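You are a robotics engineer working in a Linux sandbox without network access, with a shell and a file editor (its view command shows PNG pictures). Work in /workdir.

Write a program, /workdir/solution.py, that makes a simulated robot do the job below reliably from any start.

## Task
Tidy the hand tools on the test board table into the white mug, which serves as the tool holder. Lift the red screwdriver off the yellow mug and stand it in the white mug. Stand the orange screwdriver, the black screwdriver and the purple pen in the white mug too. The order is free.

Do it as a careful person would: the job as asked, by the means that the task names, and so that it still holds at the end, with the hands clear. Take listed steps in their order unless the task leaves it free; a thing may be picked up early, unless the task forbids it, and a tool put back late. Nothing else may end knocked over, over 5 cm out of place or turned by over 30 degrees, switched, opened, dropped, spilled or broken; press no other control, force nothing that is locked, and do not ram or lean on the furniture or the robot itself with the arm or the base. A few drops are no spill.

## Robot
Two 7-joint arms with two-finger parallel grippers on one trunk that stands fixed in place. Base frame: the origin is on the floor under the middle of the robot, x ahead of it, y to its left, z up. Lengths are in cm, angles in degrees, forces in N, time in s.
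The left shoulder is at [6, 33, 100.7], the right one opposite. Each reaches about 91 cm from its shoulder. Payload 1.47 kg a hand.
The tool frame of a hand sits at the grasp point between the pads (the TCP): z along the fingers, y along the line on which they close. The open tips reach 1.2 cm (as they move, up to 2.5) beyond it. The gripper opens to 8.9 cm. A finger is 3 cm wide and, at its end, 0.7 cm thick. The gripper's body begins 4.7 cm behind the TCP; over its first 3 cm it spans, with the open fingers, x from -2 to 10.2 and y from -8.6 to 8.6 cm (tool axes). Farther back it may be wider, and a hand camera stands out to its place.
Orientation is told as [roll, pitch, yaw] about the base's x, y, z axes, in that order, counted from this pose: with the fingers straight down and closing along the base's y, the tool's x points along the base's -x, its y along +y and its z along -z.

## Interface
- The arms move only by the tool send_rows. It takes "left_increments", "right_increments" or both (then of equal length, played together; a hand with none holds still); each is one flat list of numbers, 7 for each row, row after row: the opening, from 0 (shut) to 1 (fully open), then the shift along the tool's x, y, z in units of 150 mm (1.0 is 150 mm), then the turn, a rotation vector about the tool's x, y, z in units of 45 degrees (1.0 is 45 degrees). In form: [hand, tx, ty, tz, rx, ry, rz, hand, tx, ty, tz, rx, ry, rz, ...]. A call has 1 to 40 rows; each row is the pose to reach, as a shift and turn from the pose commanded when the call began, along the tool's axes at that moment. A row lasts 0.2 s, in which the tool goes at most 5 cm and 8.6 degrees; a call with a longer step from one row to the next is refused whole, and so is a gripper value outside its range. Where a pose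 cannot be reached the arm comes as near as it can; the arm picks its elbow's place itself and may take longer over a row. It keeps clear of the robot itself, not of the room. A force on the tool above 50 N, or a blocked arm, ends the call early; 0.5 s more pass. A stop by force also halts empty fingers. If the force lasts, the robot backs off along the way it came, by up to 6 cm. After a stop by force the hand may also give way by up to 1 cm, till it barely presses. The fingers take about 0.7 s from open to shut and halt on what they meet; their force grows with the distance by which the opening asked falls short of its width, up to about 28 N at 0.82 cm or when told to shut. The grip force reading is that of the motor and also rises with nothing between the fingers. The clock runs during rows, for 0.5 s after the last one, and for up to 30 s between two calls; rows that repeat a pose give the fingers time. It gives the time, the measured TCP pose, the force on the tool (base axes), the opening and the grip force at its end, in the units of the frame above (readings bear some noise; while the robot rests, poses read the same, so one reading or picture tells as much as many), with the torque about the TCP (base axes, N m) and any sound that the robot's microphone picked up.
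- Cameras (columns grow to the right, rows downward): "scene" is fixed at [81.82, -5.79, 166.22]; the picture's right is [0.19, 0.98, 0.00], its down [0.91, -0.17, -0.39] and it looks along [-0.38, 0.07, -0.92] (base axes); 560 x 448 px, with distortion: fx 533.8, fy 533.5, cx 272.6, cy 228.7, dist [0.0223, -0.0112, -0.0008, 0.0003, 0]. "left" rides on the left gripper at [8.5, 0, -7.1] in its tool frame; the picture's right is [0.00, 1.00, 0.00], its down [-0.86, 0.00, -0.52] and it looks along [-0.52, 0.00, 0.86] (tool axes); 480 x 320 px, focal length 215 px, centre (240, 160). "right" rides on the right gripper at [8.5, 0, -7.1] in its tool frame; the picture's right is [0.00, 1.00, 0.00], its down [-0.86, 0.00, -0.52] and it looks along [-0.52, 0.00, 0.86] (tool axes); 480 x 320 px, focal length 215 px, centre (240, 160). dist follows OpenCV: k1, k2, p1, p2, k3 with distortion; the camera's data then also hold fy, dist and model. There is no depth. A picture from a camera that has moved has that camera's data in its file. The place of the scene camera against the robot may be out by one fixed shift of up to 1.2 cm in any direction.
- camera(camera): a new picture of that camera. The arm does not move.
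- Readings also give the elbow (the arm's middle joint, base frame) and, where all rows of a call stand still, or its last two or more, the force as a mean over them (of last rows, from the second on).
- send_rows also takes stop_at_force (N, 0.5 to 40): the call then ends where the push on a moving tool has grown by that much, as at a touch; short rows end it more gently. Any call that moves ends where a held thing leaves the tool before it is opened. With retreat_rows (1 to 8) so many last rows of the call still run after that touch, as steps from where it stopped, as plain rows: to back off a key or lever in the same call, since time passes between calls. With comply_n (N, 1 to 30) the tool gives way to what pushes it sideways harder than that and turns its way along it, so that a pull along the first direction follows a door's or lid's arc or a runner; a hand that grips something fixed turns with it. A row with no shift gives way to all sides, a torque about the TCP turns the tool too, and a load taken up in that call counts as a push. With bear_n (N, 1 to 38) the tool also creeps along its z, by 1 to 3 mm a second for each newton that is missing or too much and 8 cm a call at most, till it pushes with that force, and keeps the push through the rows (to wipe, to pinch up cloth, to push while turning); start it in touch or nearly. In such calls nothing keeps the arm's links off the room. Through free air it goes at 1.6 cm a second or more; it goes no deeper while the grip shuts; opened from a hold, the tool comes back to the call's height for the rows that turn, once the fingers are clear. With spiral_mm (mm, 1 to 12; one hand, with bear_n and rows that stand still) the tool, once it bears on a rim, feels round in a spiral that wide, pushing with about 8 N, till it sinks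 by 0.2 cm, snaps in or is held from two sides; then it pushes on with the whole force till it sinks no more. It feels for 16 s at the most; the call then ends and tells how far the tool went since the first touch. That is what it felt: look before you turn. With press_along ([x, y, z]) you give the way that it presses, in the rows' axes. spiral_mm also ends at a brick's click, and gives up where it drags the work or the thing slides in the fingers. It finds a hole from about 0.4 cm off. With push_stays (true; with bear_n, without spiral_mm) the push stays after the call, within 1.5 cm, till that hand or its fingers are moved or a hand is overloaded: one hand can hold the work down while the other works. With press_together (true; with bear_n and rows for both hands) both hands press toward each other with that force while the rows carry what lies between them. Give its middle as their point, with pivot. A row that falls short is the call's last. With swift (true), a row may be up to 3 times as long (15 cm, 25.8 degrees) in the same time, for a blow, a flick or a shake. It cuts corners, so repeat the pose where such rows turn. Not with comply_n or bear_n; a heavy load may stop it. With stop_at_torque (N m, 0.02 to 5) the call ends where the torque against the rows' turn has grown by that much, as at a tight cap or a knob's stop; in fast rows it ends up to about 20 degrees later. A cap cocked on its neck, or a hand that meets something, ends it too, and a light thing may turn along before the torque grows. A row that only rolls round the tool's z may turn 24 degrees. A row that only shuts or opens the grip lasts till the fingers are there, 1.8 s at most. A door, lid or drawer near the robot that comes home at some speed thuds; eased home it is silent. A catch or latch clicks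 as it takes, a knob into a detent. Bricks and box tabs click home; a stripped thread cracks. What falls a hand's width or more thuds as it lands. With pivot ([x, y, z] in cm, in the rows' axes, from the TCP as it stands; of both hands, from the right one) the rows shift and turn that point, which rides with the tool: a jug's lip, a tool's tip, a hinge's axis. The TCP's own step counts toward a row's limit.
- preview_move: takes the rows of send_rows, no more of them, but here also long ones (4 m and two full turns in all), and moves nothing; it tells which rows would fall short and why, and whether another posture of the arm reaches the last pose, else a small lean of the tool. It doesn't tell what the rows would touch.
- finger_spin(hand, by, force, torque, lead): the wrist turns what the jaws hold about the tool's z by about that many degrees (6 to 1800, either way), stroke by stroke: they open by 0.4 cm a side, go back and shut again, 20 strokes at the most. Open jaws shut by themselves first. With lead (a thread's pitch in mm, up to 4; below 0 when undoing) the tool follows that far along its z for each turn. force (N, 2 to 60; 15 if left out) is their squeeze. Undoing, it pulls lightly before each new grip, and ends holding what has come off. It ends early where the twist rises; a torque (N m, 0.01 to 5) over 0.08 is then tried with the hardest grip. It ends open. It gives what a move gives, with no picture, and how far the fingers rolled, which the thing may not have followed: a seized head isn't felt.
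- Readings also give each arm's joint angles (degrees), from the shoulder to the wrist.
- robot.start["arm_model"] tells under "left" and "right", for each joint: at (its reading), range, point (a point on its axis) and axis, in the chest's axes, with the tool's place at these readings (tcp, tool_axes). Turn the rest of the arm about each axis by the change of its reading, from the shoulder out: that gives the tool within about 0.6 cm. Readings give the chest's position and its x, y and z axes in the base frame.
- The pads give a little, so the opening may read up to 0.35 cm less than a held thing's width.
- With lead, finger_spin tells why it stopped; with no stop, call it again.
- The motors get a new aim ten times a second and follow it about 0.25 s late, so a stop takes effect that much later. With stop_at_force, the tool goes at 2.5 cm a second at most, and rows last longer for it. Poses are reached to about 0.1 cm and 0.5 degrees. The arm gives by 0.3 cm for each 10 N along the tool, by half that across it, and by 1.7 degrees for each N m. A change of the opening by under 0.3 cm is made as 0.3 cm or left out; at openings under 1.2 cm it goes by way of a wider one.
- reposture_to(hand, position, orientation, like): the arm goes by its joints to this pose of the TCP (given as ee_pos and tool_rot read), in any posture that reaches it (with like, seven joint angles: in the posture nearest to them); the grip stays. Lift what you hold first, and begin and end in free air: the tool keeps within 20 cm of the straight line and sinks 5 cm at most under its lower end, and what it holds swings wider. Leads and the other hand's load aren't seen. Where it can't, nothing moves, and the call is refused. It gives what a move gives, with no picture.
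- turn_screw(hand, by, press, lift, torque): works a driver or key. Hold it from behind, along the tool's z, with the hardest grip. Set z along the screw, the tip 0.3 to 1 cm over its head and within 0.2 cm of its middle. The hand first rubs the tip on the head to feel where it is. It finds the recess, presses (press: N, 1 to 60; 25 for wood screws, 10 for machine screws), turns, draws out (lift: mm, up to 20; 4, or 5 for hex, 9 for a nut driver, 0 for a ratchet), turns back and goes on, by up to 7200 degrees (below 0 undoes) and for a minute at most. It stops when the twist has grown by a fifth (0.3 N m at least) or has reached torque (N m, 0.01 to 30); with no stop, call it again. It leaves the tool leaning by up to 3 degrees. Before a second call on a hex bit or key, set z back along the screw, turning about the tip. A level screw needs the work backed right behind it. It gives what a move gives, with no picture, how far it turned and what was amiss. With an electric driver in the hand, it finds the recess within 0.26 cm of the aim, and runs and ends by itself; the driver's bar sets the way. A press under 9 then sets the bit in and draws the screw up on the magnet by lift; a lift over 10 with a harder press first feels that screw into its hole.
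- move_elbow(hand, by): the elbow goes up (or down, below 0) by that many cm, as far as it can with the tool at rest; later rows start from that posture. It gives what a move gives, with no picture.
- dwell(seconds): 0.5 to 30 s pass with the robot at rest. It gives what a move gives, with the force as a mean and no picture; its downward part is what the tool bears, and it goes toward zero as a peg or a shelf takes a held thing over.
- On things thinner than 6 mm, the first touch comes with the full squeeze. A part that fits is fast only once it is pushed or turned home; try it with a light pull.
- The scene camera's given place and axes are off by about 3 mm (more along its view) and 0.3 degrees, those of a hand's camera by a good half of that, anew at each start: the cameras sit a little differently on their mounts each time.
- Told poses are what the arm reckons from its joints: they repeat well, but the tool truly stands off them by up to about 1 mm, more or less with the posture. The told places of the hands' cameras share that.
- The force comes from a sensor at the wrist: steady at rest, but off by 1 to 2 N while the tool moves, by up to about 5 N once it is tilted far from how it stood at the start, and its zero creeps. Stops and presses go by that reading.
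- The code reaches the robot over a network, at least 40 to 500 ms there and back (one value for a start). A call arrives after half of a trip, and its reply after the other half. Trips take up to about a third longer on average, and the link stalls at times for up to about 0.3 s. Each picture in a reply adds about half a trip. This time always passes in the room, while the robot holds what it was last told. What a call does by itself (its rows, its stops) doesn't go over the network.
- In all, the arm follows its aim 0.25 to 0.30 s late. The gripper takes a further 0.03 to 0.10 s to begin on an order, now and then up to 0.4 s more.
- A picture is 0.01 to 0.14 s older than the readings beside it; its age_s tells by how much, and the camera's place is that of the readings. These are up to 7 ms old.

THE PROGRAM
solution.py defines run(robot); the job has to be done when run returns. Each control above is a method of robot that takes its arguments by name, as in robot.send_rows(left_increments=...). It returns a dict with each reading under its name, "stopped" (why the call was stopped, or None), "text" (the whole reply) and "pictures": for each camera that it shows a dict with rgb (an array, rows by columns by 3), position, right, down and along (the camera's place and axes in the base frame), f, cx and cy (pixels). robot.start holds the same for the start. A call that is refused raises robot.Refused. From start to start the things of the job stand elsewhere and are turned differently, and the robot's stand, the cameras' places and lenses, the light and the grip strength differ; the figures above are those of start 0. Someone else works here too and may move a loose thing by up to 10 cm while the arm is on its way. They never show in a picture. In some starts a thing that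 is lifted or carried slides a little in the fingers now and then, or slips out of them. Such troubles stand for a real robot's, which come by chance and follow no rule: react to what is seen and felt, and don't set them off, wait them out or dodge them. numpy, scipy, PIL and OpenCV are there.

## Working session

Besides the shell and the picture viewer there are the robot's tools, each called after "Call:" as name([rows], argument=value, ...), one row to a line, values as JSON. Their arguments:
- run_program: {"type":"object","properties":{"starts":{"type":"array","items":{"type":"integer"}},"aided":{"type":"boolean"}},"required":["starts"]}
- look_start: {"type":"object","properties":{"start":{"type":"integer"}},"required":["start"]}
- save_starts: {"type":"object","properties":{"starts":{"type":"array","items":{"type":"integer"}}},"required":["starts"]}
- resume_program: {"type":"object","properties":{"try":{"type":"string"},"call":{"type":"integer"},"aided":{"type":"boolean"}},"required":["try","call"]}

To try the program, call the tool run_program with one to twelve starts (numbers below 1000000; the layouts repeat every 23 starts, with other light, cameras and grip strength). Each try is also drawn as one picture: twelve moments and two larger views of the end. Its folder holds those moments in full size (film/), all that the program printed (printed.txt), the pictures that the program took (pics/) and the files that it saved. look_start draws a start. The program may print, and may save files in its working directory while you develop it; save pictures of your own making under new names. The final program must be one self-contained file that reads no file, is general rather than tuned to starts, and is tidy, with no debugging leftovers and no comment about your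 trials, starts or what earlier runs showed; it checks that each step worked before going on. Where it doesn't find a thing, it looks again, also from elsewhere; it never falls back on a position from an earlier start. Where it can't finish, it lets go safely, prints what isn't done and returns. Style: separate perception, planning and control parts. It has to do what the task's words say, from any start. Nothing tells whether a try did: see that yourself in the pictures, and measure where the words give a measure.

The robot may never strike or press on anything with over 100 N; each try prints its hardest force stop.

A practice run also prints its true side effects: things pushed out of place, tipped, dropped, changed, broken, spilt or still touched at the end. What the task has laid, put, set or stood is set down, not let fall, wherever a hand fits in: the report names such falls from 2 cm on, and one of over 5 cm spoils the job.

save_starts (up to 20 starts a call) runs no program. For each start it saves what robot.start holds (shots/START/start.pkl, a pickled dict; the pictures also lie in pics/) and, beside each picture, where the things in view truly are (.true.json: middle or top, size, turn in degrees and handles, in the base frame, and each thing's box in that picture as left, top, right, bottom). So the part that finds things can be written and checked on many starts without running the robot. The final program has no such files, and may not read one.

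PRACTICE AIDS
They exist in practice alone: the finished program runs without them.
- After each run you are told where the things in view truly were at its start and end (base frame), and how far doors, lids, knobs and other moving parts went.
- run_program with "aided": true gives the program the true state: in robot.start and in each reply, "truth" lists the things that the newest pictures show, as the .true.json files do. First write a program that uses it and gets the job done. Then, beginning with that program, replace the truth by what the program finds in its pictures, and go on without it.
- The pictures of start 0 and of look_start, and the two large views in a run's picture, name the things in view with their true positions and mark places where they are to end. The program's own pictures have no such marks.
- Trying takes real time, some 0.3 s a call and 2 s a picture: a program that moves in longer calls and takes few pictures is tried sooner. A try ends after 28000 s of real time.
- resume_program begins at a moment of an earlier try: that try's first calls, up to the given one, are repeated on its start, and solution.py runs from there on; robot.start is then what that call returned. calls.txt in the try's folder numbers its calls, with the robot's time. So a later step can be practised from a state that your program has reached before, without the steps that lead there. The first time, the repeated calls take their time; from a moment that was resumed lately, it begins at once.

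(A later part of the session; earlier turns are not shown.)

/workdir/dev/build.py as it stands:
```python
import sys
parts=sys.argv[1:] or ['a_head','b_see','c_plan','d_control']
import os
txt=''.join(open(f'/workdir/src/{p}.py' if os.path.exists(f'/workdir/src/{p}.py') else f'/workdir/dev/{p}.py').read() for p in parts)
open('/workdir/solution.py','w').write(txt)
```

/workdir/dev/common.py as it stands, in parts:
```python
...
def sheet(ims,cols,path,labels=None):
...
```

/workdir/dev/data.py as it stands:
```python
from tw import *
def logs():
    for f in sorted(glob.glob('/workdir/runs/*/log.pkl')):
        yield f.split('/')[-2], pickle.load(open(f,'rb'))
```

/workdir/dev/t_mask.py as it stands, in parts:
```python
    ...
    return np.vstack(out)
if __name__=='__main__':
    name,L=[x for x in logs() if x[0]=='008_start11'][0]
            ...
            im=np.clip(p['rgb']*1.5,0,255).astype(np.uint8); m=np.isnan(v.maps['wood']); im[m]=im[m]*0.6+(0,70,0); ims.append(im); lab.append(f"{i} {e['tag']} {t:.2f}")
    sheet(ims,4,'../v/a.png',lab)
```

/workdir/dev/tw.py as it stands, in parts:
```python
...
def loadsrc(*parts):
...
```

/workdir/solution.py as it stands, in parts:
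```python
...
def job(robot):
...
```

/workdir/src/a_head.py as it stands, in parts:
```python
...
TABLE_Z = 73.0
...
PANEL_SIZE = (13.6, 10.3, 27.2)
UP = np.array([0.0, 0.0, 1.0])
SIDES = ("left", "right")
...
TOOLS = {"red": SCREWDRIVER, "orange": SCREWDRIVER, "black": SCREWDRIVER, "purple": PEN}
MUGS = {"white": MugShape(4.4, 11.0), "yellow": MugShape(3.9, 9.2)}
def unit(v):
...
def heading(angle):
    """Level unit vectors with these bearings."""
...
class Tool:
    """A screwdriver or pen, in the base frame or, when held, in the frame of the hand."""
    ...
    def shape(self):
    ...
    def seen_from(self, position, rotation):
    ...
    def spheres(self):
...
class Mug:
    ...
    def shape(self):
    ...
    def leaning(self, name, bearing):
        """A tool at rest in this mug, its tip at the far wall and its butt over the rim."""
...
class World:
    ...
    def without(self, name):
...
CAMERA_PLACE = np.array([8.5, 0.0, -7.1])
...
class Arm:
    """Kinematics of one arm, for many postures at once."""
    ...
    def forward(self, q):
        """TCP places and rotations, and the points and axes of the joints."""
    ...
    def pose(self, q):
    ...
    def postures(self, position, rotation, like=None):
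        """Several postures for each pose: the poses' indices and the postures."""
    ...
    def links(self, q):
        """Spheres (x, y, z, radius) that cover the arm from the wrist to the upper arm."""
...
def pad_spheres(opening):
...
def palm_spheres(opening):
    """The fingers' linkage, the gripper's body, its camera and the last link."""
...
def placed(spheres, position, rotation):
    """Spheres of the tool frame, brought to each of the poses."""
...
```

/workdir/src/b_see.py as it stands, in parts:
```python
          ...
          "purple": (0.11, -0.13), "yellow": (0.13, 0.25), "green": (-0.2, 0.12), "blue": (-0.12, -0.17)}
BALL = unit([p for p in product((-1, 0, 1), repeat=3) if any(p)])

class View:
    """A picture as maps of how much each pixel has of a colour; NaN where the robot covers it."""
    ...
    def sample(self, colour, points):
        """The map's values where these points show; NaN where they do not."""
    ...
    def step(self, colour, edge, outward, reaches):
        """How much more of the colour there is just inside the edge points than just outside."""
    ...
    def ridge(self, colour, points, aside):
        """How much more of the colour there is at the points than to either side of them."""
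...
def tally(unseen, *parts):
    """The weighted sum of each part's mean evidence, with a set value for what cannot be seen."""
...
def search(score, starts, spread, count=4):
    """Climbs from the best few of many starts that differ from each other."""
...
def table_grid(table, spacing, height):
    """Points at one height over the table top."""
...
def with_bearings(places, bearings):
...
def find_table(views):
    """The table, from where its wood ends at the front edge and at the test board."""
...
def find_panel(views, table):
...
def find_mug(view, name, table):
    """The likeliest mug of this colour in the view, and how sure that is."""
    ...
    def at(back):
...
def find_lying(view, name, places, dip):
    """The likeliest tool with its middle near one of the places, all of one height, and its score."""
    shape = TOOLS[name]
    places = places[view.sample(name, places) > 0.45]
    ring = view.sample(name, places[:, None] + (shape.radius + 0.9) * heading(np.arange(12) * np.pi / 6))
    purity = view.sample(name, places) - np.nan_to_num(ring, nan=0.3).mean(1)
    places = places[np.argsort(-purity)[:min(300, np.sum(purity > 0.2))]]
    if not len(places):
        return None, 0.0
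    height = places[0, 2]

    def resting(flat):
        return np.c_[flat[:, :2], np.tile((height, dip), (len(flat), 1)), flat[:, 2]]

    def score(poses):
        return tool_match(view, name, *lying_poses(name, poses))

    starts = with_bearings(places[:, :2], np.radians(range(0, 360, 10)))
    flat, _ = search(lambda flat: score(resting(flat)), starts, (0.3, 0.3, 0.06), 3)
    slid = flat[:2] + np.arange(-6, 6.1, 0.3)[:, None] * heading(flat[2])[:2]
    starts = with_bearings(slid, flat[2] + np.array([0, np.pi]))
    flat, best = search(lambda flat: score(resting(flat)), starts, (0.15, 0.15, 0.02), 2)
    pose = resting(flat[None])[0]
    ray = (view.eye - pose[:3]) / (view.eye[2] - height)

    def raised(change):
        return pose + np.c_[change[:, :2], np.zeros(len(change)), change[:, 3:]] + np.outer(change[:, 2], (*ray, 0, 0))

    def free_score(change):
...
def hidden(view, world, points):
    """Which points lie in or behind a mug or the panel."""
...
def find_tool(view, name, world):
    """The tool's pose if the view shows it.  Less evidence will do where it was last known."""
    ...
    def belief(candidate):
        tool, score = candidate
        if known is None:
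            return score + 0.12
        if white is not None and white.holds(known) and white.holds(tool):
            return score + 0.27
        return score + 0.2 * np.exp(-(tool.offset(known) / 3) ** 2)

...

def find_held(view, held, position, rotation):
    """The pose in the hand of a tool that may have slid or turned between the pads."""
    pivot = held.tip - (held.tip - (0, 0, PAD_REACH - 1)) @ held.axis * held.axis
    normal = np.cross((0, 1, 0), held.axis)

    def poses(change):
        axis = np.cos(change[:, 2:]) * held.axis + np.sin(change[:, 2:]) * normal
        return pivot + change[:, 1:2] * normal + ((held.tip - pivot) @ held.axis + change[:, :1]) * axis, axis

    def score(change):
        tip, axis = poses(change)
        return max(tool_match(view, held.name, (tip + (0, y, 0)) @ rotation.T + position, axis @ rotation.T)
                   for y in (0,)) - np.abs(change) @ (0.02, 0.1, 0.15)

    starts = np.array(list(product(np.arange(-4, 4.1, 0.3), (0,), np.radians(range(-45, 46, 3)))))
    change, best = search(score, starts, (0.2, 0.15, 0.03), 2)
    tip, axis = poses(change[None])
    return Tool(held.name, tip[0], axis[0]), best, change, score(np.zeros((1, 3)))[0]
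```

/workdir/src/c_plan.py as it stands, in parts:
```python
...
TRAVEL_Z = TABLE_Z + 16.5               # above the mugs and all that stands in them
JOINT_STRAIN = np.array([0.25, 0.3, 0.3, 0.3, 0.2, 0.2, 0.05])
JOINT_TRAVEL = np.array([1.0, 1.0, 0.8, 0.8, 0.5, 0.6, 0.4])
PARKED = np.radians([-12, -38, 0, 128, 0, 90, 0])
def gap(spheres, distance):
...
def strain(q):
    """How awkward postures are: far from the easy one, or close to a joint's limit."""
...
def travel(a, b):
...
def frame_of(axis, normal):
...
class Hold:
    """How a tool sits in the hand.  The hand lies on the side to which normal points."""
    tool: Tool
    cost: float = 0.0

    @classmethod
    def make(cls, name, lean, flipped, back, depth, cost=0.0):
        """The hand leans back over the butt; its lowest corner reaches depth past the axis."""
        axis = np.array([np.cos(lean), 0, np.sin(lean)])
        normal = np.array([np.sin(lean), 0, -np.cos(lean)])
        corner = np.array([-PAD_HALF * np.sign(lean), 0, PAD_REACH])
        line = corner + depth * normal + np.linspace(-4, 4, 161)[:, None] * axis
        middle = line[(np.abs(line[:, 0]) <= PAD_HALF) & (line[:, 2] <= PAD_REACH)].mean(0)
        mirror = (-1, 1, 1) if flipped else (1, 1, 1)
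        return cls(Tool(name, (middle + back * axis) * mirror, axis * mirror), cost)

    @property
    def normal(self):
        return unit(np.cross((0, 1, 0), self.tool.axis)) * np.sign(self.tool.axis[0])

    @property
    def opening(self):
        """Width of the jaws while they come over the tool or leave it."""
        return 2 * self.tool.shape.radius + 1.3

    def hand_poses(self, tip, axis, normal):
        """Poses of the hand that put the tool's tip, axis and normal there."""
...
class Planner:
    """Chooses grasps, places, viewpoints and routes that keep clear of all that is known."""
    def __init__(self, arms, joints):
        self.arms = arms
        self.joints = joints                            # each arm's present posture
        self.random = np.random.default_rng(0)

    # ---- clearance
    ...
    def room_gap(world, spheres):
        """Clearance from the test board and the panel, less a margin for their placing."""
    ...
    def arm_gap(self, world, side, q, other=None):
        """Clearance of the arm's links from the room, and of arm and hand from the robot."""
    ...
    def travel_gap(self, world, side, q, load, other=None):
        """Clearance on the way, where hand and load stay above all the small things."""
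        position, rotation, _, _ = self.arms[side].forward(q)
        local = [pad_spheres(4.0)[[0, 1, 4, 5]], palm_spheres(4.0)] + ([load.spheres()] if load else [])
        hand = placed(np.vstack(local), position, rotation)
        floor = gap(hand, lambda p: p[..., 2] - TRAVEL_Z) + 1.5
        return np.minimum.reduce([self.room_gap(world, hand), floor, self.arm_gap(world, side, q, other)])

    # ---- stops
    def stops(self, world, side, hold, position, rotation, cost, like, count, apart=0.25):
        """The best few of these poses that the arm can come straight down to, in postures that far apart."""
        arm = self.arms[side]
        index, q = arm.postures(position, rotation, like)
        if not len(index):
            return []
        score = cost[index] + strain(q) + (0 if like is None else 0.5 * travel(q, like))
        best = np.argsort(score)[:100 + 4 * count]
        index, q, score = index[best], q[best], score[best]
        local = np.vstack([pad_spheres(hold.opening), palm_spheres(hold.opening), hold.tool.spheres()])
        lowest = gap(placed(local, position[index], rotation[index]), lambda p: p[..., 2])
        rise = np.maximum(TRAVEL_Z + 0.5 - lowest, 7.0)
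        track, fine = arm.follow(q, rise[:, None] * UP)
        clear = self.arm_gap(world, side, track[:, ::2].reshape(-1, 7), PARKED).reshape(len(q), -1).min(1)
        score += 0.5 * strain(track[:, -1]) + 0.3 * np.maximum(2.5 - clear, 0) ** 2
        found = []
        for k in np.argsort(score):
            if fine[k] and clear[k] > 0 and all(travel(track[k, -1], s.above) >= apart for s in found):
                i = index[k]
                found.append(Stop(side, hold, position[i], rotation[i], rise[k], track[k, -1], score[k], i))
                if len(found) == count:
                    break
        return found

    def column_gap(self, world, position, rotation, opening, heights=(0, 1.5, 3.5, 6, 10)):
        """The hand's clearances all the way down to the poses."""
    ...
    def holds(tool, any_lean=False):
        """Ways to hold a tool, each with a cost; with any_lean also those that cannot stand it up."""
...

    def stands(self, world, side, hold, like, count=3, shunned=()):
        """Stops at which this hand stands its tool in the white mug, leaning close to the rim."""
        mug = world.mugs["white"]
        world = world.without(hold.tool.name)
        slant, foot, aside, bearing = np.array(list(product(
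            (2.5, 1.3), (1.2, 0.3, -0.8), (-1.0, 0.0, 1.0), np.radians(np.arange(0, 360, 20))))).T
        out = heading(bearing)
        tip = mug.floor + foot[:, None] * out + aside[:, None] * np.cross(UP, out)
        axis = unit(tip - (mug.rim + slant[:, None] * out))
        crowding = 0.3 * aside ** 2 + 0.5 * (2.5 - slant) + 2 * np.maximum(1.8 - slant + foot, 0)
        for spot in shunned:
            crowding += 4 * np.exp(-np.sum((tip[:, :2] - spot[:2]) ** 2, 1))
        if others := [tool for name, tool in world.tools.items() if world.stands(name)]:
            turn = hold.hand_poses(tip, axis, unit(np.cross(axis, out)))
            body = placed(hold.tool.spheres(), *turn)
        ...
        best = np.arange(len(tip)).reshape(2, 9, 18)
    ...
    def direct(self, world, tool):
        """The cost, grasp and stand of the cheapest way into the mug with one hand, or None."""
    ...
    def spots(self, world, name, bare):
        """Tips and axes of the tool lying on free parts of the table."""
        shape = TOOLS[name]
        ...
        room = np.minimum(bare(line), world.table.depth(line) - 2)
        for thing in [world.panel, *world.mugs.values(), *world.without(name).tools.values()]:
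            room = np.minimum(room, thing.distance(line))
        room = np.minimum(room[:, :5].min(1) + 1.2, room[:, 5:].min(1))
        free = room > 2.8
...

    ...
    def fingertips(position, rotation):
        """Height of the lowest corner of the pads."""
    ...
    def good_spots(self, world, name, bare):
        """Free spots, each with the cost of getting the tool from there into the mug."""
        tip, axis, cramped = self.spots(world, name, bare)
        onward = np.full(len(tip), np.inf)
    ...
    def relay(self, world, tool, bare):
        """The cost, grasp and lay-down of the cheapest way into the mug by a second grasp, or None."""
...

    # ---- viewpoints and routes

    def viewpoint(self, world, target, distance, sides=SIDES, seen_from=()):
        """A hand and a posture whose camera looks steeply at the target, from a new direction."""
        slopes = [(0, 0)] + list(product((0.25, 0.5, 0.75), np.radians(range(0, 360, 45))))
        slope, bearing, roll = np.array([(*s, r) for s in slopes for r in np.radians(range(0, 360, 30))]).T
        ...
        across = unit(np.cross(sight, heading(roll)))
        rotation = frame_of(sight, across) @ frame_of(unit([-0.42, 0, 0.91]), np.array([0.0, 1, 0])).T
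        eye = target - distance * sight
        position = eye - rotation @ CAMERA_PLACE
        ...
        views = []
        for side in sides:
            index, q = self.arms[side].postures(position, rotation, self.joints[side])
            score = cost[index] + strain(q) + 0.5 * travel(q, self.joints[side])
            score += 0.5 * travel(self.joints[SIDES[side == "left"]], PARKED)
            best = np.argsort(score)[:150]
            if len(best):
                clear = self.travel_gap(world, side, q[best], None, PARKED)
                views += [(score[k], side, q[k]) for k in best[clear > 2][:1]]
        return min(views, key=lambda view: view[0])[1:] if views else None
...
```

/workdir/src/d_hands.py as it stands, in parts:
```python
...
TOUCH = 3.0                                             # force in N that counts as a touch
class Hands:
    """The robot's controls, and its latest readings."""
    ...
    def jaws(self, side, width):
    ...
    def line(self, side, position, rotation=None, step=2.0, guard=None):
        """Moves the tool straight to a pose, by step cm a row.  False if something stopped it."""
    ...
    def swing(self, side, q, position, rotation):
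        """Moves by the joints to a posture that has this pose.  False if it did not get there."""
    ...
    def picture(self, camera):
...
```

```bash
cd /workdir; python - <<'E'
import re
p='src/b_see.py'; s=open(p).read()
s=s.replace('''    places = places[np.argsort(-purity)[:min(300, np.sum(purity > 0.2))]]
''','''    places = places[np.argsort(-purity)[:min(600, np.sum(purity > 0.2))]]
''')
s=s.replace('''    starts = with_bearings(places[:, :2], np.radians(range(0, 360, 10)))
    flat, _ = search(lambda flat: score(resting(flat)), starts, (0.3, 0.3, 0.06), 3)
    slid = flat[:2] + np.arange(-6, 6.1, 0.3)[:, None] * heading(flat[2])[:2]
''','''    bearings = np.radians(range(0, 180, 3))
    ways = heading(bearings)[:, None]
    lines = places[:, None, None] + np.linspace(-0.4, 0.4, 7)[:, None] * np.ptp(shape.coloured) * ways
    streak = tally(0.25, (1.0, view.ridge(name, lines, (shape.radius + 0.5) * np.cross(UP, ways))))
    starts = np.vstack([np.c_[places[:, :2], bearings[streak.argmax(1)] + turn] for turn in (0, np.pi)])
    flat, _ = search(lambda flat: score(resting(flat)), starts, (0.3, 0.3, 0.05), 4)
    slid = flat[:2] + np.arange(-6, 6.1, 0.3)[:, None] * heading(flat[2])[:2]
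''')
s=s.replace('''            return score + 0.27
''','''            return score + 0.3
''')
i=s.index('def find_held')
s=s[:i]+'''# ---- keeping track

class Watch:
    """What is known of the table, kept up to date from views."""

    SURE = {"white": 0.33, "yellow": 0.22, "panel": 0.35}

    def __init__(self):
        self.world = World()
        self.wood = 0.0                 # how wooden each cell of the table top looked when last seen

    def furnish(self, views):
        """Finds the table and the panel.  Whether both are sure."""
        self.world.table = find_table(views)
        if self.world.table is None:
            return False
        self.world.panel, score = find_panel(views, self.world.table)
        return score > self.SURE["panel"]

    def update(self, view, slack=0.0, held=None):
        """Takes in a view and names the things it shows.  Changes within the slack are ignored."""
        world, seen = self.world, set()
        for name in MUGS:
            mug, score = find_mug(view, name, world.table)
            if score > self.SURE[name]:
                seen.add(name)
                self.place_mug(mug, slack)
        for name in TOOLS:
            if name != held and (tool := find_tool(view, name, world)):
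                seen.add(name)
                if name not in world.tools or tool.offset(world.tools[name]) > slack:
                    world.tools[name] = tool
        grid = table_grid(world.table, CELL, TABLE_Z)
        wood = view.sample("wood", grid)
        self.wood = np.where(np.isnan(wood) | hidden(view, world, grid), self.wood, wood)
        return seen

    def place_mug(self, mug, slack):
        """Notes where a mug is; what stands in it goes along."""
        known = self.world.mugs.setdefault(mug.name, mug)
        shift = np.array([*(mug.xy - known.xy), 0])
        if np.linalg.norm(shift) > slack:
            for name, tool in self.world.tools.items():
                if known.holds(tool):
                    self.world.tools[name] = replace(tool, tip=tool.tip + shift)
            known.xy = mug.xy
        if mug.handle is not None or np.linalg.norm(shift) > 2.5:
            known.handle = mug.handle

    def bare(self):
        """A function that tells how far points lie inside the bare part of the table top."""
        table = self.world.table
        grid = table_grid(table, CELL, TABLE_Z)
        patches, _ = ndimage.label(self.wood > 0.5)
        by_mugs = np.any([np.linalg.norm(grid - mug.floor, axis=-1) < 12 for mug in self.world.mugs.values()], 0)
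        room = CELL * ndimage.distance_transform_edt(np.pad(np.isin(patches, patches[by_mugs]) & (patches > 0), 1))
        axes = np.array([np.cross(UP, table.inward), table.inward]) / CELL

        def inside(points):
            return ndimage.map_coordinates(room, np.moveaxis((points - grid[0, 0]) @ axes.T + 1, -1, 0), order=1)
        return inside
'''
s=s.replace('''BALL = unit(''','''CELL = 0.6                              # of the map of the table top
BALL = unit(''')
open(p,'w').write(s)

p='src/c_plan.py'; s=open(p).read()
s=s.replace('''        self.random = np.random.default_rng(0)
''','''        self.shunned = []                               # stops at which something went wrong
        self.random = np.random.default_rng(0)
''')
s=s.replace('''        position, rotation, _, _ = self.arms[side].forward(q)
        local = [pad_spheres(4.0)[[0, 1, 4, 5]], palm_spheres(4.0)] + ([load.spheres()] if load else [])
        hand = placed(np.vstack(local), position, rotation)
        floor = gap(hand, lambda p: p[..., 2] - TRAVEL_Z) + 1.5
        return np.minimum.reduce([self.room_gap(world, hand), floor, self.arm_gap(world, side, q, other)])
''','''        hand = self.loaded_hand(side, q, load)
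        floor = self.headroom(world, hand) + 1.5
        return np.minimum.reduce([self.room_gap(world, hand), floor, self.arm_gap(world, side, q, other)])

    def loaded_hand(self, side, q, load):
        position, rotation, _, _ = self.arms[side].forward(q)
        local = [pad_spheres(4.0)[[0, 1, 4, 5]], palm_spheres(4.0)] + ([load.spheres()] if load else [])
        return placed(np.vstack(local), position, rotation)

    @staticmethod
    def headroom(world, spheres):
        """Height over the level of travel, which lies above the panel while that is not found."""
        return gap(spheres, lambda p: p[..., 2]) - (TRAVEL_Z if world.panel else HIGH_Z)
''')
s=s.replace('''JOINT_STRAIN =''','''HIGH_Z = TABLE_Z + PANEL_SIZE[2] + 8    # above all that stands on the table
JOINT_STRAIN =''')
s=s.replace('''        score = cost[index] + strain(q) + (0 if like is None else 0.5 * travel(q, like))
''','''        for stop in self.shunned:
            cost = cost + 2 * (stop.side == side) * np.exp(-np.sum((position - stop.position) ** 2, 1) / 9
                                                           - np.sum((rotation - stop.rotation) ** 2, (1, 2)) / 0.1)
        score = cost[index] + strain(q) + (0 if like is None else 0.5 * travel(q, like))
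''')
s=s.replace('''    def stands(self, world, side, hold, like, count=3, shunned=()):''','''    def refit(self, world, grasp):
        """The same grasp on the tool as it is now seen, or None if that has moved or is hemmed in."""
        tool, hold = world.tools[grasp.hold.tool.name], grasp.hold
        if tool.offset(grasp.tool) > 3:
            return None
        normal = unit(np.cross(tool.axis, np.cross(grasp.rotation @ hold.normal, tool.axis)))
        position, rotation = hold.hand_poses(tool.tip, tool.axis, normal)
        firm, loose = self.column_gap(world.without(tool.name), position[None], rotation[None], hold.opening)
        return replace(grasp, position=position, rotation=rotation) if min(firm, loose + 0.3) > -0.2 else None

    def stands(self, world, side, hold, like, count=3):''')
s=s.replace('''        for spot in shunned:
            crowding += 4 * np.exp(-np.sum((tip[:, :2] - spot[:2]) ** 2, 1))
''','''        for stop in self.shunned:
            if stop.tool.name == hold.tool.name:
                crowding += 3 * np.exp(-np.sum((tip - stop.tool.tip) ** 2 + 25 * (axis - stop.tool.axis) ** 2, 1))
''')
s=s.replace('''        for thing in [world.panel, *world.mugs.values(), *world.without(name).tools.values()]:
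            room''','''        for thing in [world.panel, *world.mugs.values(), *world.without(name).tools.values(),
                      *(stop.tool for stop in self.shunned)]:
            room''')
s=s.replace('''        """Free spots, each with the cost of getting the tool from there into the mug."""
        tip, axis, cramped''','''        """Free spots from which the tool can be brought into the mug, each with the cost of that."""
        tip, axis, cramped''')
s=s.replace('''        """Tips and axes of the tool lying on free parts of the table."""''','''        """Tips and axes of the tool lying on free parts of the table, each with a cost."""''')
s=s.replace('''    # ---- viewpoints and routes

    def viewpoint(self, world, target, distance, sides=SIDES, seen_from=()):
        """A hand and a posture whose camera looks steeply at the target, from a new direction."""
''','''    def errand(self, world, name, bare):
        """The next grasp of a tool and the stop to take it to, in the mug or on the table, or None."""
        plan = self.direct(world, world.tools[name])
        if plan is None or plan[0] > 7:
            detour = self.relay(world, world.tools[name], bare)
            if detour and (plan is None or detour[0] + 1 < plan[0]):
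                plan = detour
        return plan and plan[1:]

    # ---- viewpoints and routes

    @staticmethod
    def lookouts(world, near):
        """Places whose views together cover the table within reach, the nearest first."""
        if world.table is None:
            return [np.array([55.0, y, TABLE_Z]) for y in (0, 25, -25)]
        places = [(world.table.front + depth) * world.table.inward + across * np.cross(UP, world.table.inward)
                  + TABLE_Z * UP for depth, across in product((12, 34), range(-66, 67, 22))]
        places = [place for place in places if 25 < place[0] < 95 and abs(place[1]) < 65]
        return sorted(places, key=lambda place: np.linalg.norm(place - near))

    def viewpoint(self, world, target, distance, seen_from=(), then=None):
        """A hand and a posture whose camera looks steeply at the target, from a new direction.

        A hand that carries a tool to the stop then looks past that tool, from somewhere on its way.
        """
''')
s=s.replace('''        rotation = frame_of(sight, across) @ frame_of(unit([-0.42, 0, 0.91]), np.array([0.0, 1, 0])).T
''','''        aim = unit(np.c_[np.tile((-0.36, 0.93), (len(roll), 1)), 0.42 * (-1) ** np.arange(len(roll)) * bool(then)])
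        aim = aim[:, [0, 2, 1]]
        rotation = frame_of(sight, across) @ frame_of(aim, unit(np.cross(aim, (1, 0, 0)))).transpose(0, 2, 1)
''')
s=s.replace('''        for side in sides:
            index, q = self.arms[side].postures(position, rotation, self.joints[side])
            score = cost[index] + strain(q) + 0.5 * travel(q, self.joints[side])
            score += 0.5 * travel(self.joints[SIDES[side == "left"]], PARKED)
            best = np.argsort(score)[:150]
            if len(best):
                clear = self.travel_gap(world, side, q[best], None, PARKED)
''','''        for side in [then.side] if then else SIDES:
            index, q = self.arms[side].postures(position, rotation, self.joints[side])
            score = cost[index] + strain(q) + 0.5 * travel(q, self.joints[side])
            score += travel(q, then.above) if then else 0.5 * travel(self.joints[SIDES[side == "left"]], PARKED)
            best = np.argsort(score)[:300]
            if len(best):
                clear = self.travel_gap(world, side, q[best], then and then.hold.tool, PARKED)
''')
open(p,'w').write(s)
E
cat > src/e_job.py <<'E'


class Job:
    """Does the job one tool at a time and checks each step."""

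    TRIES = 8                           # for each tool
    SCENE_SLACK = 2.5                   # how far the scene camera's places may be out

    def __init__(self, robot):
        start = robot.start
        self.first_pictures = start["pictures"]
        self.hands = Hands(robot)
        self.arms = {side: Arm(start["arm_model"][side], np.array(start["chest position"]), start["chest axes"])
                     for side in SIDES}
        self.planner = Planner(self.arms, self.hands.joints)
        self.watch = Watch()
        self.world = self.watch.world
        self.side = self.hold = None    # the hand that has a tool, and how

    # ---- moving

    def load(self, side):
        return self.hold.tool if self.hold and side == self.side else None

    def holding(self):
        """Whether a tool is still in the hand; one that has slipped out is given up."""
        if self.hold and self.hands.width(self.side) < 0.12:
            self.hold = None
        return self.hold is not None

    def lift(self, side):
        """Takes the hand straight up to the level of travel."""
        hand = self.planner.loaded_hand(side, self.hands.joints[side], self.load(side))
        short = -self.planner.headroom(self.world, hand)[0]
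        return short < 0.5 or self.hands.shift(side, (short + 0.5) * UP, step=1.5)

    def follow(self, side, goal):
        """Takes an arm along a clear route, in pieces short enough for it to keep to that."""
        load = self.load(side)
        if travel(self.hands.joints[side], goal) < 0.03:
            return True
        route = self.lift(side) and self.planner.route(self.world, side, goal, load)
        for corner in route or []:
            here = self.hands.joints[side]
            pieces = int(np.abs((corner - here) * (1, 1, 1, 1, 0.8, 0.8, 0.6)).max() / 0.6) + 1
            for q in np.linspace(here, corner, pieces + 1)[1:]:
                if not self.hands.swing(side, q, *self.arms[side].pose(q)) or (load and not self.holding()):
                    return False
        return bool(route)

    def park(self, side):
        return travel(self.hands.joints[side], PARKED) < 0.3 or self.follow(side, PARKED)

    def go(self, side, goal):
        """Takes an arm to a posture, with the other arm out of the way."""
        self.park(SIDES[side == "left"])
        return self.follow(side, goal)

    def lower(self, stop, height, step=0.5):
        """Moves gently to a height over the stop.  False if the hand touched something."""
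        return self.hands.line(stop.side, stop.position + height * UP, stop.rotation, step=step, guard=TOUCH)

    def touch_down(self, stop, beyond):
        """Feels down to the stop or a little beyond.  Whether it touched, and the hand's offset from the stop."""
        free = self.lower(stop, 1.0, 0.4) and self.lower(stop, -beyond, 0.15)
        return not free, self.hands.pose(stop.side)[0] - stop.position

    # ---- looking

    def view(self, picture):
        covers = []
        for side in SIDES:
            position, rotation = self.hands.pose(side)
            width, load = self.hands.width(side), self.load(side)
            hand = np.vstack([pad_spheres(width), palm_spheres(width)] + ([load.spheres()] if load else []))
            covers += [placed(hand, position[None], rotation[None])[0],
                       self.arms[side].links(self.hands.joints[side])[0]]
        return View(picture, np.vstack(covers))

    def look(self, camera, slack=0.0):
        """Takes a picture and names the things that it shows."""
        slack = self.SCENE_SLACK if camera == "scene" else slack
        return self.watch.update(self.view(self.hands.picture(camera)), slack, self.hold and self.hold.tool.name)

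    def aim(self, target, distance, eyes, then=None):
        """Points a hand's camera at the target from a new direction.  That camera, or None."""
        found = self.planner.viewpoint(self.world, target, distance, eyes, then)
        if found is None or not self.go(*found):
            return None
        position, rotation = self.hands.pose(found[0])
        eyes.append(position + rotation @ CAMERA_PLACE)
        return found[0]

    def inspect(self, target, distance, eyes, then=None):
        camera = self.aim(target, distance, eyes, then)
        return self.look(camera) if camera else set()

    def seek(self, name, near):
        """Looks for a thing round a place, then all over the table.  Whether it was seen."""
        eyes = []
        if any(name in self.inspect(near, 26, eyes) or name in self.look("scene") for _ in range(3)):
            return True
        for side in SIDES:
            self.park(side)
        if name in self.look("scene") or any(name in self.inspect(place, 34, [])
                                             for place in self.planner.lookouts(self.world, near)):
            return True
        self.world.tools.pop(name, None)
        return False

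    def survey(self):
        """Finds the table and what is on it.  Whether the job can begin."""
        views = {camera: self.view(picture) for camera, picture in self.first_pictures.items()}
        for side in SIDES:
            self.lift(side)
            self.hands.jaws(side, 3.0)
        more = []
        for place in self.planner.lookouts(self.world, None):
            if self.watch.furnish([*views.values(), *more]):
                break
            self.world.panel = None
            cameras = [self.aim(place, 50, []), "scene"]
            more += [self.view(self.hands.picture(camera)) for camera in cameras if camera]
        else:
            self.watch.furnish([*views.values(), *more])
        if self.world.panel is None:
            return False
        self.watch.update(views["scene"])
        middle = self.planner.lookouts(self.world, np.array([60.0, 0, TABLE_Z]))[0]
        for name in [*MUGS, *TOOLS]:
            if name not in self.world.mugs and name not in self.world.tools:
                self.seek(name, middle)
        return "white" in self.world.mugs

    # ---- handling

    def approach(self, grasp):
        """Comes over the tool and corrects the grasp by what the hand's camera shows.  That grasp, or None."""
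        name, side = grasp.tool.name, grasp.side
        self.hands.jaws(side, grasp.hold.opening)
        if not self.go(side, grasp.above):
            self.planner.shunned.append(grasp)
            return None
        for height in (grasp.rise, 5.0):
            if height < grasp.rise and not self.lower(grasp, height):
                self.planner.shunned.append(grasp)
                return None
            if name not in self.look(side):
                self.planner.shunned.append(grasp)
                self.seek(name, grasp.tool.at(8.0))
                return None
            if not (grasp := self.planner.refit(self.world, grasp)):
                return None
        return grasp

    def pick(self, grasp):
        """Takes the tool and lifts it.  Whether it is in the hand."""
        tool, side = grasp.tool, grasp.side
        over_table = self.planner.fingertips(grasp.position, grasp.rotation) - TABLE_Z
        self.lower(grasp, 4.0)
        touched, offset = self.touch_down(grasp, over_table + 0.4 if over_table < 1.2 else 0.0)
        if offset[2] < 1.5:
            if touched:
                self.hands.shift(side, 0.08 * UP)
            self.hands.jaws(side, 0.0)
            if abs(self.hands.width(side) - 2 * tool.shape.radius) < 0.4:
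                self.side, self.hold = side, Hold.of(tool, *self.hands.pose(side))
                del self.world.tools[tool.name]
                self.lift(side)
                return self.holding()
            self.hands.jaws(side, grasp.hold.opening)
        self.planner.shunned.append(grasp)
        self.lift(side)
        return False

    def let_go(self, resting):
        """Opens the hand and draws it up, leaving the tool to rest about like that."""
        self.hands.jaws(self.side, self.hold.opening - 0.3)
        self.hold = None
        self.world.tools[resting.name] = resting
        self.hands.shift(self.side, 4 * UP, step=0.6)
        self.lift(self.side)

    def insert(self, stop, mug_was_there):
        """Lowers the tool into the mug and lets go if its tip meets the floor.  Whether it did."""
        mug = self.world.mugs["white"]
        planned = mug.xy
        if not (self.go(stop.side, stop.above) and self.lower(stop, 6.0)):
            return False
        seen = "white" in self.look(stop.side, 1.2) | self.look("scene")
        if np.linalg.norm(mug.xy - planned) > 1.2:
            return False
        touched, offset = self.touch_down(stop, 1.5)
        low, high = (-1.5, 1.7) if seen or mug_was_there else (-0.3, 0.6)
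        if not (self.holding() and touched and low < offset[2] < high and np.linalg.norm(offset[:2]) < 1):
            return False
        self.let_go(mug.leaning(stop.tool.name, np.arctan2(-stop.tool.axis[1], -stop.tool.axis[0])))
        return True

    def stand(self, stop):
        """Stands the held tool in the white mug, looking at that first.  Whether it did."""
        mug, eyes = self.world.mugs["white"], []
        for attempt in range(4):
            before = mug.xy
            seen = "white" in self.inspect(mug.rim, 26, eyes, stop)
            if not self.holding():
                break
            if not seen:
                self.look("scene")
                continue
            stops = self.planner.stands(self.world, self.side, self.hold, stop.above, 1)
            if not stops:
                break
            stop = stops[0]
            if self.insert(stop, attempt > 0 and np.linalg.norm(mug.xy - before) < 1):
                return True
            self.planner.shunned.append(stop)
            self.lift(stop.side)
            if not self.holding():
                break
        return False

    def lay_down(self, stop):
        """Lays the held tool on the table, letting go only where that is felt.  Whether it did."""
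        if self.go(stop.side, stop.above) and self.lower(stop, 4.0):
            touched, offset = self.touch_down(stop, 0.8)
            if self.holding() and touched and offset[2] < 0.8:
                self.let_go(stop.tool)
                return True
        self.planner.shunned.append(stop)
        self.lift(stop.side)
        return False

    def set_aside(self, grasp):
        """Frees the hand: lays the tool where it is easy to take, else on any free spot, else back."""
        planner = self.planner
        for spots in (planner.good_spots, planner.good_spots, planner.spots, planner.spots):
            if not self.holding():
                return
            offer = spots(self.world, self.hold.tool.name, self.watch.bare())
            if stop := planner.lay_down(self.world, self.side, self.hold, self.hands.joints[self.side], offer):
                self.lay_down(stop)
        if self.holding() and self.go(self.side, grasp.above) and self.lower(grasp, 4.0):
            self.touch_down(grasp, 0.3)
            self.let_go(grasp.tool)

    def fetch(self, name):
        """One go at bringing a tool into the mug, or to a place from which it can be."""
        self.look("scene")
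        plan = self.planner.errand(self.world, name, self.watch.bare())
        if plan is None:
            self.seek(name, self.world.tools[name].at(8.0))
            return
        grasp, stop = plan
        if not (grasp := self.approach(grasp)):
            return
        if self.pick(grasp):
            if self.world.mugs["white"].holds(stop.tool):
                self.stand(stop)
            self.set_aside(grasp)
        below = np.array([*self.hands.pose(grasp.side)[0][:2], TABLE_Z])
        self.seek(name, self.world.mugs["white"].rim if self.world.stands(name) else below)

    def run(self):
        """Does the job and names the tools that do not stand in the white mug."""
        if not self.survey():
            return list(TOOLS)
        tries = dict.fromkeys(TOOLS, 0)
        for _ in range(2):
            while self.hold is None and (todo := [name for name in TOOLS if name in self.world.tools
                                                  and not self.world.stands(name) and tries[name] < self.TRIES]):
                name = min(todo, key=lambda name: tries[name] // 3)
                tries[name] += 1
                self.fetch(name)
            for side in SIDES:
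                self.park(side)
            self.look("scene")
        return [name for name in TOOLS if not self.world.stands(name)]


def run(robot):
    left_over = Job(robot).run()
    if left_over:
        print("Not done: not seen standing in the white mug:", ", ".join(left_over))
    else:
        print("Done: all four tools stand in the white mug.")
E
python - <<'E'
p='/workdir/src/c_plan.py'; s=open(p).read()
s=s.replace('''    @property
    def normal(self):
        return unit(np.cross((0, 1, 0), self.tool.axis))''','''    @classmethod
    def of(cls, tool, position, rotation):
        """The hold that the jaws get on a tool when they shut at this pose and centre it."""
        held = tool.seen_from(position, rotation)
        return cls(Tool(tool.name, held.tip * (1, 0, 1), unit(held.axis * (1, 0, 1))))

    @property
    def normal(self):
        return unit(np.cross((0, 1, 0), self.tool.axis))''')
open(p,'w').write(s)
E
cd dev; OMP_NUM_THREADS=1 python t_see.py | cut -c1-3,60-
```

```text
 0  0.43 |r  0.6 0.77/0.38 |o  0.6 0.73/0.19 |b  0.5 0.59/0.16 |p  0.8 0.90/0.03 2.6
 2  0.42 |r  0.2 0.84/0.44 |o  0.1 0.80/0.32 |b  0.2 0.77/0.10 |p  0.2 0.89/0.05 2.7
 3  0.39 |r  0.2 0.74/0.43 |o  0.2 0.74/0.12 |b  0.1 0.60/0.16 |p  0.3 0.87/0.04 2.6
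 4  0.37 |r  0.3 0.65/0.40 |o  0.6 0.54/0.20 |b  0.3 0.52/0.11 |p  0.2 0.85/0.07 2.7
 6  0.41 |r  0.3 0.76/0.34 |o  0.3 0.71/0.16 |b  0.3 0.68/0.18 |p  0.4 0.93/0.05 3.2
 8  0.40 |r  1.2 0.77/0.39 |o  1.1 0.82/0.32 |b  0.9 0.69/0.13 |p  1.0 0.90/0.04 3.0
 9  0.41 |r  0.7 0.72/0.35 |o  0.7 0.79/0.19 |b  0.7 0.68/0.10 |p  0.8 0.97/0.04 2.4
10  0.38 |r  0.9 0.72/0.30 |o  0.7 0.74/0.12 |b  0.7 0.70/0.14 |p  0.7 0.88/0.05 2.8
11  0.41 |r  1.1 0.78/0.41 |o  1.3 0.72/0.19 |b  1.3 0.75/0.21 |p  1.4 0.90/0.04 2.5
12  0.38 |r  0.2 0.84/0.43 |o  0.3 0.83/0.30 |b  0.1 0.65/0.26 |p  0.1 0.71/0.08 2.4
13  0.42 |r  0.6 0.69/0.35 |o  0.6 0.72/0.32 |b  0.6 0.59/0.12 |p  0.8 0.92/0.06 2.4
14  0.35 |r  1.7 0.71/0.40 |o  1.5 0.74/0.37 |b  1.4 0.70/0.15 |p  1.5 0.91/0.07 2.7
15  0.29 |r  0.8 0.46/0.11 |o  0.9 0.73/0.28 |b  1.1 0.68/0.10 |p  0.9 0.85/0.06 2.4
16  0.44 |r  0.5 0.82/0.40 |o  0.5 0.82/0.21 |b  0.5 0.63/0.15 |p  0.5 0.93/0.04 2.7
17  0.35 |r  1.3 0.74/0.35 |o  1.2 0.62/0.17 |b  1.2 0.64/0.13 |p  1.2 0.85/0.05 2.3
18  0.43 |r  0.3 0.79/0.33 |o  0.6 0.77/0.16 |b  0.5 0.70/0.10 |p  0.6 0.93/0.05 2.4
19  0.42 |r  0.5 0.78/0.37 |o  0.6 0.82/0.16 |b  0.6 0.70/0.10 |p  0.7 0.92/0.04 2.5
21  0.44 |r  1.0 0.85/0.64 |o  0.9 0.83/0.38 |b  0.9 0.72/0.13 |p  1.0 0.88/0.06 2.5
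22  0.37 |r  1.3 0.85/0.40 |o  1.7 0.80/0.35 |b  1.6 0.66/0.10 |p  1.6 0.94/0.06 2.5
23  0.43 |r  1.3 0.81/0.31 |o  1.3 0.79/0.17 |b  1.3 0.75/0.10 |p  1.1 0.92/0.05 3.1
25  0.36 |r  0.7 0.81/0.56 |o  0.8 0.84/0.18 |b  0.6 0.73/0.10 |p  0.8 0.83/0.06 2.7
26  0.41 |r  0.7 0.72/0.35 |o  0.8 0.63/0.21 |b  0.6 0.54/0.10 |p  0.7 0.89/0.06 2.7
27  0.41 |r  1.1 0.76/0.44 |o  1.1 0.68/0.31 |b  0.8 0.62/0.13 |p  0.9 0.83/0.07 2.7
29  0.35 |r  0.6 0.72/0.35 |o  0.6 0.72/0.11 |b  0.5 0.67/0.10 |p  0.6 0.85/0.03 2.8
31  0.43 |r  0.7 0.69/0.33 |o  0.6 0.75/0.16 |b  0.8 0.65/0.11 |p  0.5 0.82/0.04 2.6
32  0.41 |r  0.6 0.74/0.35 |o  0.5 0.80/0.12 |b  0.6 0.69/0.20 |p  0.6 0.95/0.05 2.5
33  0.46 |r  0.4 0.72/0.36 |o  0.6 0.72/0.43 |b  0.6 0.57/0.10 |p  0.5 0.79/0.04 2.8
34  0.33 |r  0.5 0.68/0.35 |o  0.6 0.69/0.19 |b  0.7 0.53/0.12 |p  0.4 0.75/0.03 2.3
35  0.41 |r  0.3 0.77/0.57 |o  0.5 0.85/0.37 |b  0.3 0.67/0.11 |p  0.5 0.70/0.06 2.7
36  0.36 |r  0.5 0.64/0.28 |o  0.6 0.65/0.13 |b  0.4 0.60/0.13 |p  0.6 0.85/0.05 2.6
37  0.39 |r  0.8 0.69/0.37 |o  0.8 0.63/0.19 |b  0.8 0.57/0.12 |p  0.7 0.89/0.07 2.7
38  0.29 |r  0.8 0.66/0.30 |o  0.9 0.68/0.18 |b  0.7 0.62/0.14 |p  1.0 0.82/0.06 2.5
39  0.42 |r  0.8 0.78/0.42 |o  0.8 0.61/0.09 |b  0.9 0.60/0.25 |p  0.8 0.91/0.04 2.8
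```

```bash
cd /workdir; python - <<'E'
p='src/c_plan.py'; s=open(p).read()
s=s.replace("HIGH_Z = TABLE_Z + PANEL_SIZE[2] + 8    #","HIGH_Z = TABLE_Z + PANEL_SIZE[2] + 10   #")
s=s.replace('''        aim = unit(np.c_[np.tile((-0.36, 0.93), (len(roll), 1)), 0.42 * (-1) ** np.arange(len(roll)) * bool(then)])
        aim = aim[:, [0, 2, 1]]
''','''        aim = unit([(-0.36, 0.42 * (-1) ** k if then else 0, 0.93) for k in range(len(roll))])
''')
open(p,'w').write(s)
p='src/e_job.py'; s=open(p).read()
s=s.replace('''        free = self.lower(stop, 1.0, 0.4) and self.lower(stop, -beyond, 0.15)
''','''        free = self.lower(stop, 4.0) and self.lower(stop, 1.0, 0.4) and self.lower(stop, -beyond, 0.15)
''')
s=s.replace('''        self.lower(grasp, 4.0)
        touched''','''        touched''')
s=s.replace('''        if self.go(stop.side, stop.above) and self.lower(stop, 4.0):
            touched''','''        if self.go(stop.side, stop.above):
            touched''')
s=s.replace('''self.go(self.side, grasp.above) and self.lower(grasp, 4.0):''','''self.go(self.side, grasp.above):''')
open(p,'w').write(s)
E
cat > dev/spy.py <<'E'


import pickle as _pk, time as _tm, inspect as _in, copy as _cp, traceback as _tb
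_T=[]
def _say(*a):
    _T.append(' '.join(str(x) for x in a))
def _stack():
    return '.'.join(f.function for f in _in.stack(0)[::-1] if f.function in('survey','approach','pick','stand','insert','seek','lay_down','set_aside','fetch','check_hold'))
def _plain(w):
    return dict(mugs={n:(m.xy.copy(),m.handle) for n,m in w.mugs.items()},tools={n:(t.tip.copy(),t.axis.copy()) for n,t in w.tools.items()},
                panel=w.panel and (w.panel.xy.copy(),w.panel.yaw),table=w.table and (w.table.inward,w.table.front))
class Spy:
    """dev only: records calls, pictures and truth"""
    def __init__(s,robot):
        s.r=robot; s.start=robot.start; s.Refused=robot.Refused; s.state=dict(robot.start); s.log=[]; s.n=0; s.job=None
        s.log.append(dict(tag='start',n=0,pictures=robot.start['pictures'],state={k:v for k,v in s.state.items() if k not in('pictures','text','truth')},truth=robot.start.get('truth')))
    def __getattr__(s,name):
        f=getattr(s.r,name)
        def call(**k):
            try: r=f(**k)
            except s.r.Refused as x:
                _say('   !REFUSED',name,x); raise
            s.n+=1
            s.state.update(r)
            if name=='reposture_to':
                dev=np.array(k['like'])-r[k['hand']+'_joint angles']
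                if np.abs(dev).max()>8 and (abs(k['like'][1])>12 or np.abs(dev[[1,3,4,5,6]]).max()>8): _say('   !DEV',k['hand'],np.round(k['like']),dev.round())
            if r.get('stopped') and 'as much as was asked' not in r['stopped']: _say('   !STOP',s.n,_stack(),name,r['stopped'][:200])
            for key in r:
                if 'sound' in key or 'heard' in key or 'microphone' in key: _say('   !SOUND',s.n,_stack(),r[key])
            if r.get('pictures'):
                j=s.job
                s.log.append(dict(tag=_stack(),n=s.n,pictures=r['pictures'],state={k:v for k,v in s.state.items() if k not in('pictures','text','truth','arm_model')},truth=r.get('truth'),
                                  before=_plain(j.world),hold=j.hold and (j.side,j.hold.tool.name,j.hold.tool.tip,j.hold.tool.axis)))
            return r
        return call
def _fmt(x):
    if isinstance(x,Stop):
        a=x.hold.tool.axis
        return f"<{x.tool.name} {x.side} b{np.degrees(np.arctan2(a[2],a[0])):.0f} c{x.cost:.1f} tip{x.tool.tip} ax{x.tool.axis}>"
    if isinstance(x,(tuple,list)): return '('+' '.join(_fmt(y) for y in x)+')'
    if isinstance(x,set): return '{'+''.join(sorted(n[0] for n in x))+'}'
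    if isinstance(x,float): return f'{x:.2f}'
    return str(x)
def _wrap(cls,name,spy,args=True,only_bad=False):
    f=getattr(cls,name)
    def g(self,*a,**k):
        before=_cp.deepcopy(spy.job.world) if name=='look' else None
        r=f(self,*a,**k); extra=''
        if name=='look':
            w=spy.job.world; spy.log[-1].update(after=_plain(w),seen=r); extra=f'#{len(spy.log)-1}'
            for n,t in w.tools.items():
                d=t.offset(before.tools[n]) if n in before.tools else 99
                if d>1.0 and not (w.stands(n) and before.stands(n)): extra+=f' {n}>{d:.1f} {t.tip}{t.axis}'
            for n,m in w.mugs.items():
                d=np.linalg.norm(m.xy-before.mugs[n].xy) if n in before.mugs else 99
                if d>0.6: extra+=f' {n}>{d:.1f} {m.xy}'
        if name=='pick': extra=f"w{spy.job.hands.width(a[0].side)}"
        if not(only_bad and r): _say(spy.n,f"t{spy.state['time']:.0f}",_stack().replace('fetch.',''),'|',name,_fmt(a) if args is True else _fmt(a[:args]),'->',_fmt(r),extra)
        return r
    setattr(cls,name,g)
def run(robot):
    spy=Spy(robot); t0=_tm.time()
    np.set_printoptions(precision=2,suppress=True,linewidth=170)
    for n,a,b in(('look',1,0),('touch_down',0,0),('pick',0,0),('insert',True,0),('lay_down',True,0),('seek',1,1),('follow',1,1),('lower',0,1),('aim',1,1),('survey',0,0),('check_hold',0,0)):
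        if hasattr(Job,n): _wrap(Job,n,spy,a,b)
    _wrap(Planner,'errand',spy,0); _wrap(Planner,'refit',spy,0,True)
    try:
        spy.job=job=Job(spy)
        print('left over',job.run(),'calls',spy.n,'real',round(_tm.time()-t0),'flags',sum('!' in l for l in _T))
    except Exception:
        _say(_tb.format_exc()); raise
    finally:
        _pk.dump(spy.log,open('log.pkl','wb')); open('trace.txt','w').write('\n'.join(_T)+'\n')
E
cd dev; python build.py a_head b_see c_plan d_hands e_job spy; python -c "
import ast;ast.parse(open('/workdir/solution.py').read())"
cat > t_plan.py <<'E'
from t_mask import *
loadsrc('a_head','b_see','c_plan')
from multiprocessing import Pool
np.set_printoptions(precision=1,suppress=True,linewidth=170)
D=lambda q:np.degrees(q).round().astype(int)
def beta(g): a=g.hold.tool.axis; return np.degrees(np.arctan2(a[2],a[0]))
def one(s):
    d=load(s); P=planner(s); out=[f'{s}']
    V={c:View(p,covers(d,P.arms)) for c,p in d['pictures'].items()}
    W=Watch(); W.furnish(list(V.values())); W.update(V['scene']); w=W.world
    for c in ('left','right'):
        grid=table_grid(w.table,CELL,TABLE_Z)
    b=W.bare()(grid); im=np.uint8(np.clip(b*30,0,255))[...,None].repeat(3,2); im[...,0]=np.maximum(im[...,0],(W.wood>.5)*80)
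    for n in TOOLS:
        if n not in w.tools: out.append(n+' unseen'); continue
        for k in range(3):
            r=P.errand(w,n,W.bare())
            if not r: out.append(n+' NONE'); break
            g,p=r
            if w.mugs['white'].holds(p.tool): break
            out.append(f'{n[0]} relay {g.side[0]} b{beta(g):.0f}'); w.tools[n]=p.tool
        if not r: continue
        P.joints[SIDES[g.side=='left']]=PARKED; P.joints[g.side]=g.above
        v=P.viewpoint(w,w.mugs['white'].rim,26,[],p)
        r1=v and P.route(w,g.side,v[1],g.hold.tool)
        out.append(f'| {n[0]} {g.side[0]} b{beta(g):.0f} c{g.cost+p.cost:.1f} v'+(f'{travel(g.above,v[1]):.1f}+{travel(v[1],p.above):.1f}/{travel(g.above,p.above):.1f} r{r1 and len(r1)}' if v else 'NONE'))
        w.tools[n]=w.mugs['white'].leaning(n,np.arctan2(-p.tool.axis[1],-p.tool.axis[0])); P.joints[g.side]=p.above
    return ' '.join(out),cv2.resize(im.transpose(1,0,2),None,fx=1.5,fy=1.5)
if __name__=='__main__':
    cv2.setNumThreads(1); S=[int(a) for a in sys.argv[1:]] or [s for s in starts() if s<23]; ims=[]
    with Pool(2) as P:
        for o,im in P.imap(one,S): print(o); ims.append(im)
    sheet(ims,4,'../v/a.png',S)
E
time OMP_NUM_THREADS=1 python t_plan.py
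```

```text
0 | r l b35 c2.6 v1.3+0.8/1.8 r1 | o l b45 c4.6 v1.3+0.9/1.9 r2 | b r b35 c4.9 v1.5+0.7/1.7 r1 | p r b35 c5.7 v0.8+0.9/1.6 r1
2 | r r b0 c5.8 v0.8+0.8/1.3 r2 o relay r b-14 | o r b45 c2.5 v0.7+0.6/1.1 r1 | b r b12 c6.7 v0.6+0.9/1.2 r1 | p r b35 c7.5 v1.5+1.1/2.5 r2
3 | r l b35 c2.2 v1.0+0.6/1.2 r2 | o l b35 c3.1 v0.7+1.0/1.3 r1 | b l b45 c4.2 v1.4+0.6/1.5 r2 | p l b45 c5.4 v1.0+0.6/1.2 r2
4 | r l b35 c2.2 v0.8+0.7/1.1 r3 | o l b35 c3.4 v1.2+0.7/1.3 r1 | b r b35 c4.7 v1.2+1.0/1.7 r1 | p r b35 c6.1 v0.6+0.8/1.0 r1
6 | r l b35 c2.5 v0.9+0.9/1.5 r2 | o l b35 c3.6 v0.7+0.9/1.5 r1 | b l b45 c4.3 v0.7+0.9/1.1 r1 | p l b45 c5.1 v0.9+0.9/1.2 r1
8 | r l b35 c2.4 v0.8+0.7/0.9 r2 | o r b25 c4.1 v1.4+0.7/1.7 r1 | b r b35 c4.9 v1.4+0.8/1.9 r1 | p r b35 c6.3 v1.3+0.7/1.5 r1
9 | r l b35 c2.4 v0.8+0.9/1.4 r1 orange NONE b relay l b-160 | b l b35 c3.9 v1.0+0.5/1.3 r1 purple NONE
10 | r r b35 c2.6 v1.2+0.8/1.8 r2 | o l b45 c3.4 v0.9+0.8/1.0 r2 | b r b25 c5.2 v1.1+0.7/1.5 r1 | p r b35 c5.5 v1.2+0.8/1.7 r1
11 | r r b0 c7.0 v1.0+0.8/1.3 r1 o relay r b-14 | o r b35 c2.9 v0.9+0.6/1.3 r1 b relay r b180 | b r b45 c4.4 v1.2+1.0/2.0 r1 | p r b35 c6.8 v0.5+0.7/0.9 r1
12 | r r b0 c6.0 v0.9+1.0/1.6 r1 | o r b166 c5.9 v0.8+0.7/1.1 r1 | b r b12 c8.3 v1.1+0.9/1.4 r1 | p r b35 c5.8 v0.8+0.9/1.5 r1
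13 | r l b35 c2.2 v1.0+0.8/1.1 r2 | o l b35 c3.4 v0.7+1.1/1.4 r1 | b l b45 c4.5 v1.4+0.6/1.6 r2 p relay r b166 | p r b35 c6.4 v0.8+0.8/1.6 r1
14 | r l b35 c2.4 v1.1+0.6/1.1 r2 | o l b35 c3.3 v1.1+1.1/1.4 r2 | b l b45 c4.6 v1.7+0.8/1.6 r2 | p r b35 c8.3 v1.4+1.0/2.2 r2
15 red unseen | o r b25 c3.3 v0.5+0.7/0.9 r1 | b r b35 c5.3 v1.6+1.4/2.4 r1 | p r b180 c8.0 v1.0+0.8/1.5 r2
16 | r r b0 c6.8 v0.7+1.0/1.6 r1 | o r b35 c8.4 v2.6+0.7/2.7 r3 b relay r b-160 | b r b45 c3.4 v0.7+0.7/1.3 r1 p relay r b-14 | p r b45 c4.6 v0.8+0.9/1.5 r1
17 | r r b35 c2.2 v0.8+0.8/1.1 r2 | o l b35 c4.2 v1.1+0.9/1.6 r1 | b r b45 c5.5 v1.9+0.7/2.2 r1 | p r b35 c5.9 v1.5+0.8/1.9 r1
18 | r l b45 c2.4 v1.0+0.8/1.3 r2 | o l b35 c3.6 v0.7+0.9/1.5 r1 | b l b45 c4.4 v0.7+0.9/1.1 r1 | p r b35 c5.2 v1.4+0.7/1.7 r1
19 | r r b12 c4.5 v1.2+0.9/1.8 r1 | o r b12 c7.0 v0.9+0.9/1.2 r1 | b r b45 c4.2 v1.3+0.6/1.5 r2 | p r b25 c8.6 v1.9+0.8/2.2 r2
21 | r r b0 c6.7 v0.9+0.8/1.4 r1 o relay r b-14 | o r b35 c2.5 v0.6+0.5/0.9 r1 b relay r b-14 | b r b45 c3.3 v0.8+0.6/1.3 r1 p relay r b-14 | p r b35 c4.7 v0.6+0.7/1.0 r1
22 | r r b12 c4.9 v1.2+0.7/1.6 r3 | o r b35 c4.5 v1.4+0.8/1.9 r1 | b r b45 c5.2 v1.6+0.8/2.0 r1 | p r b45 c5.0 v0.8+0.9/1.3 r2
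real	1m22.835s
user	2m41.141s
sys	0m1.081s
```

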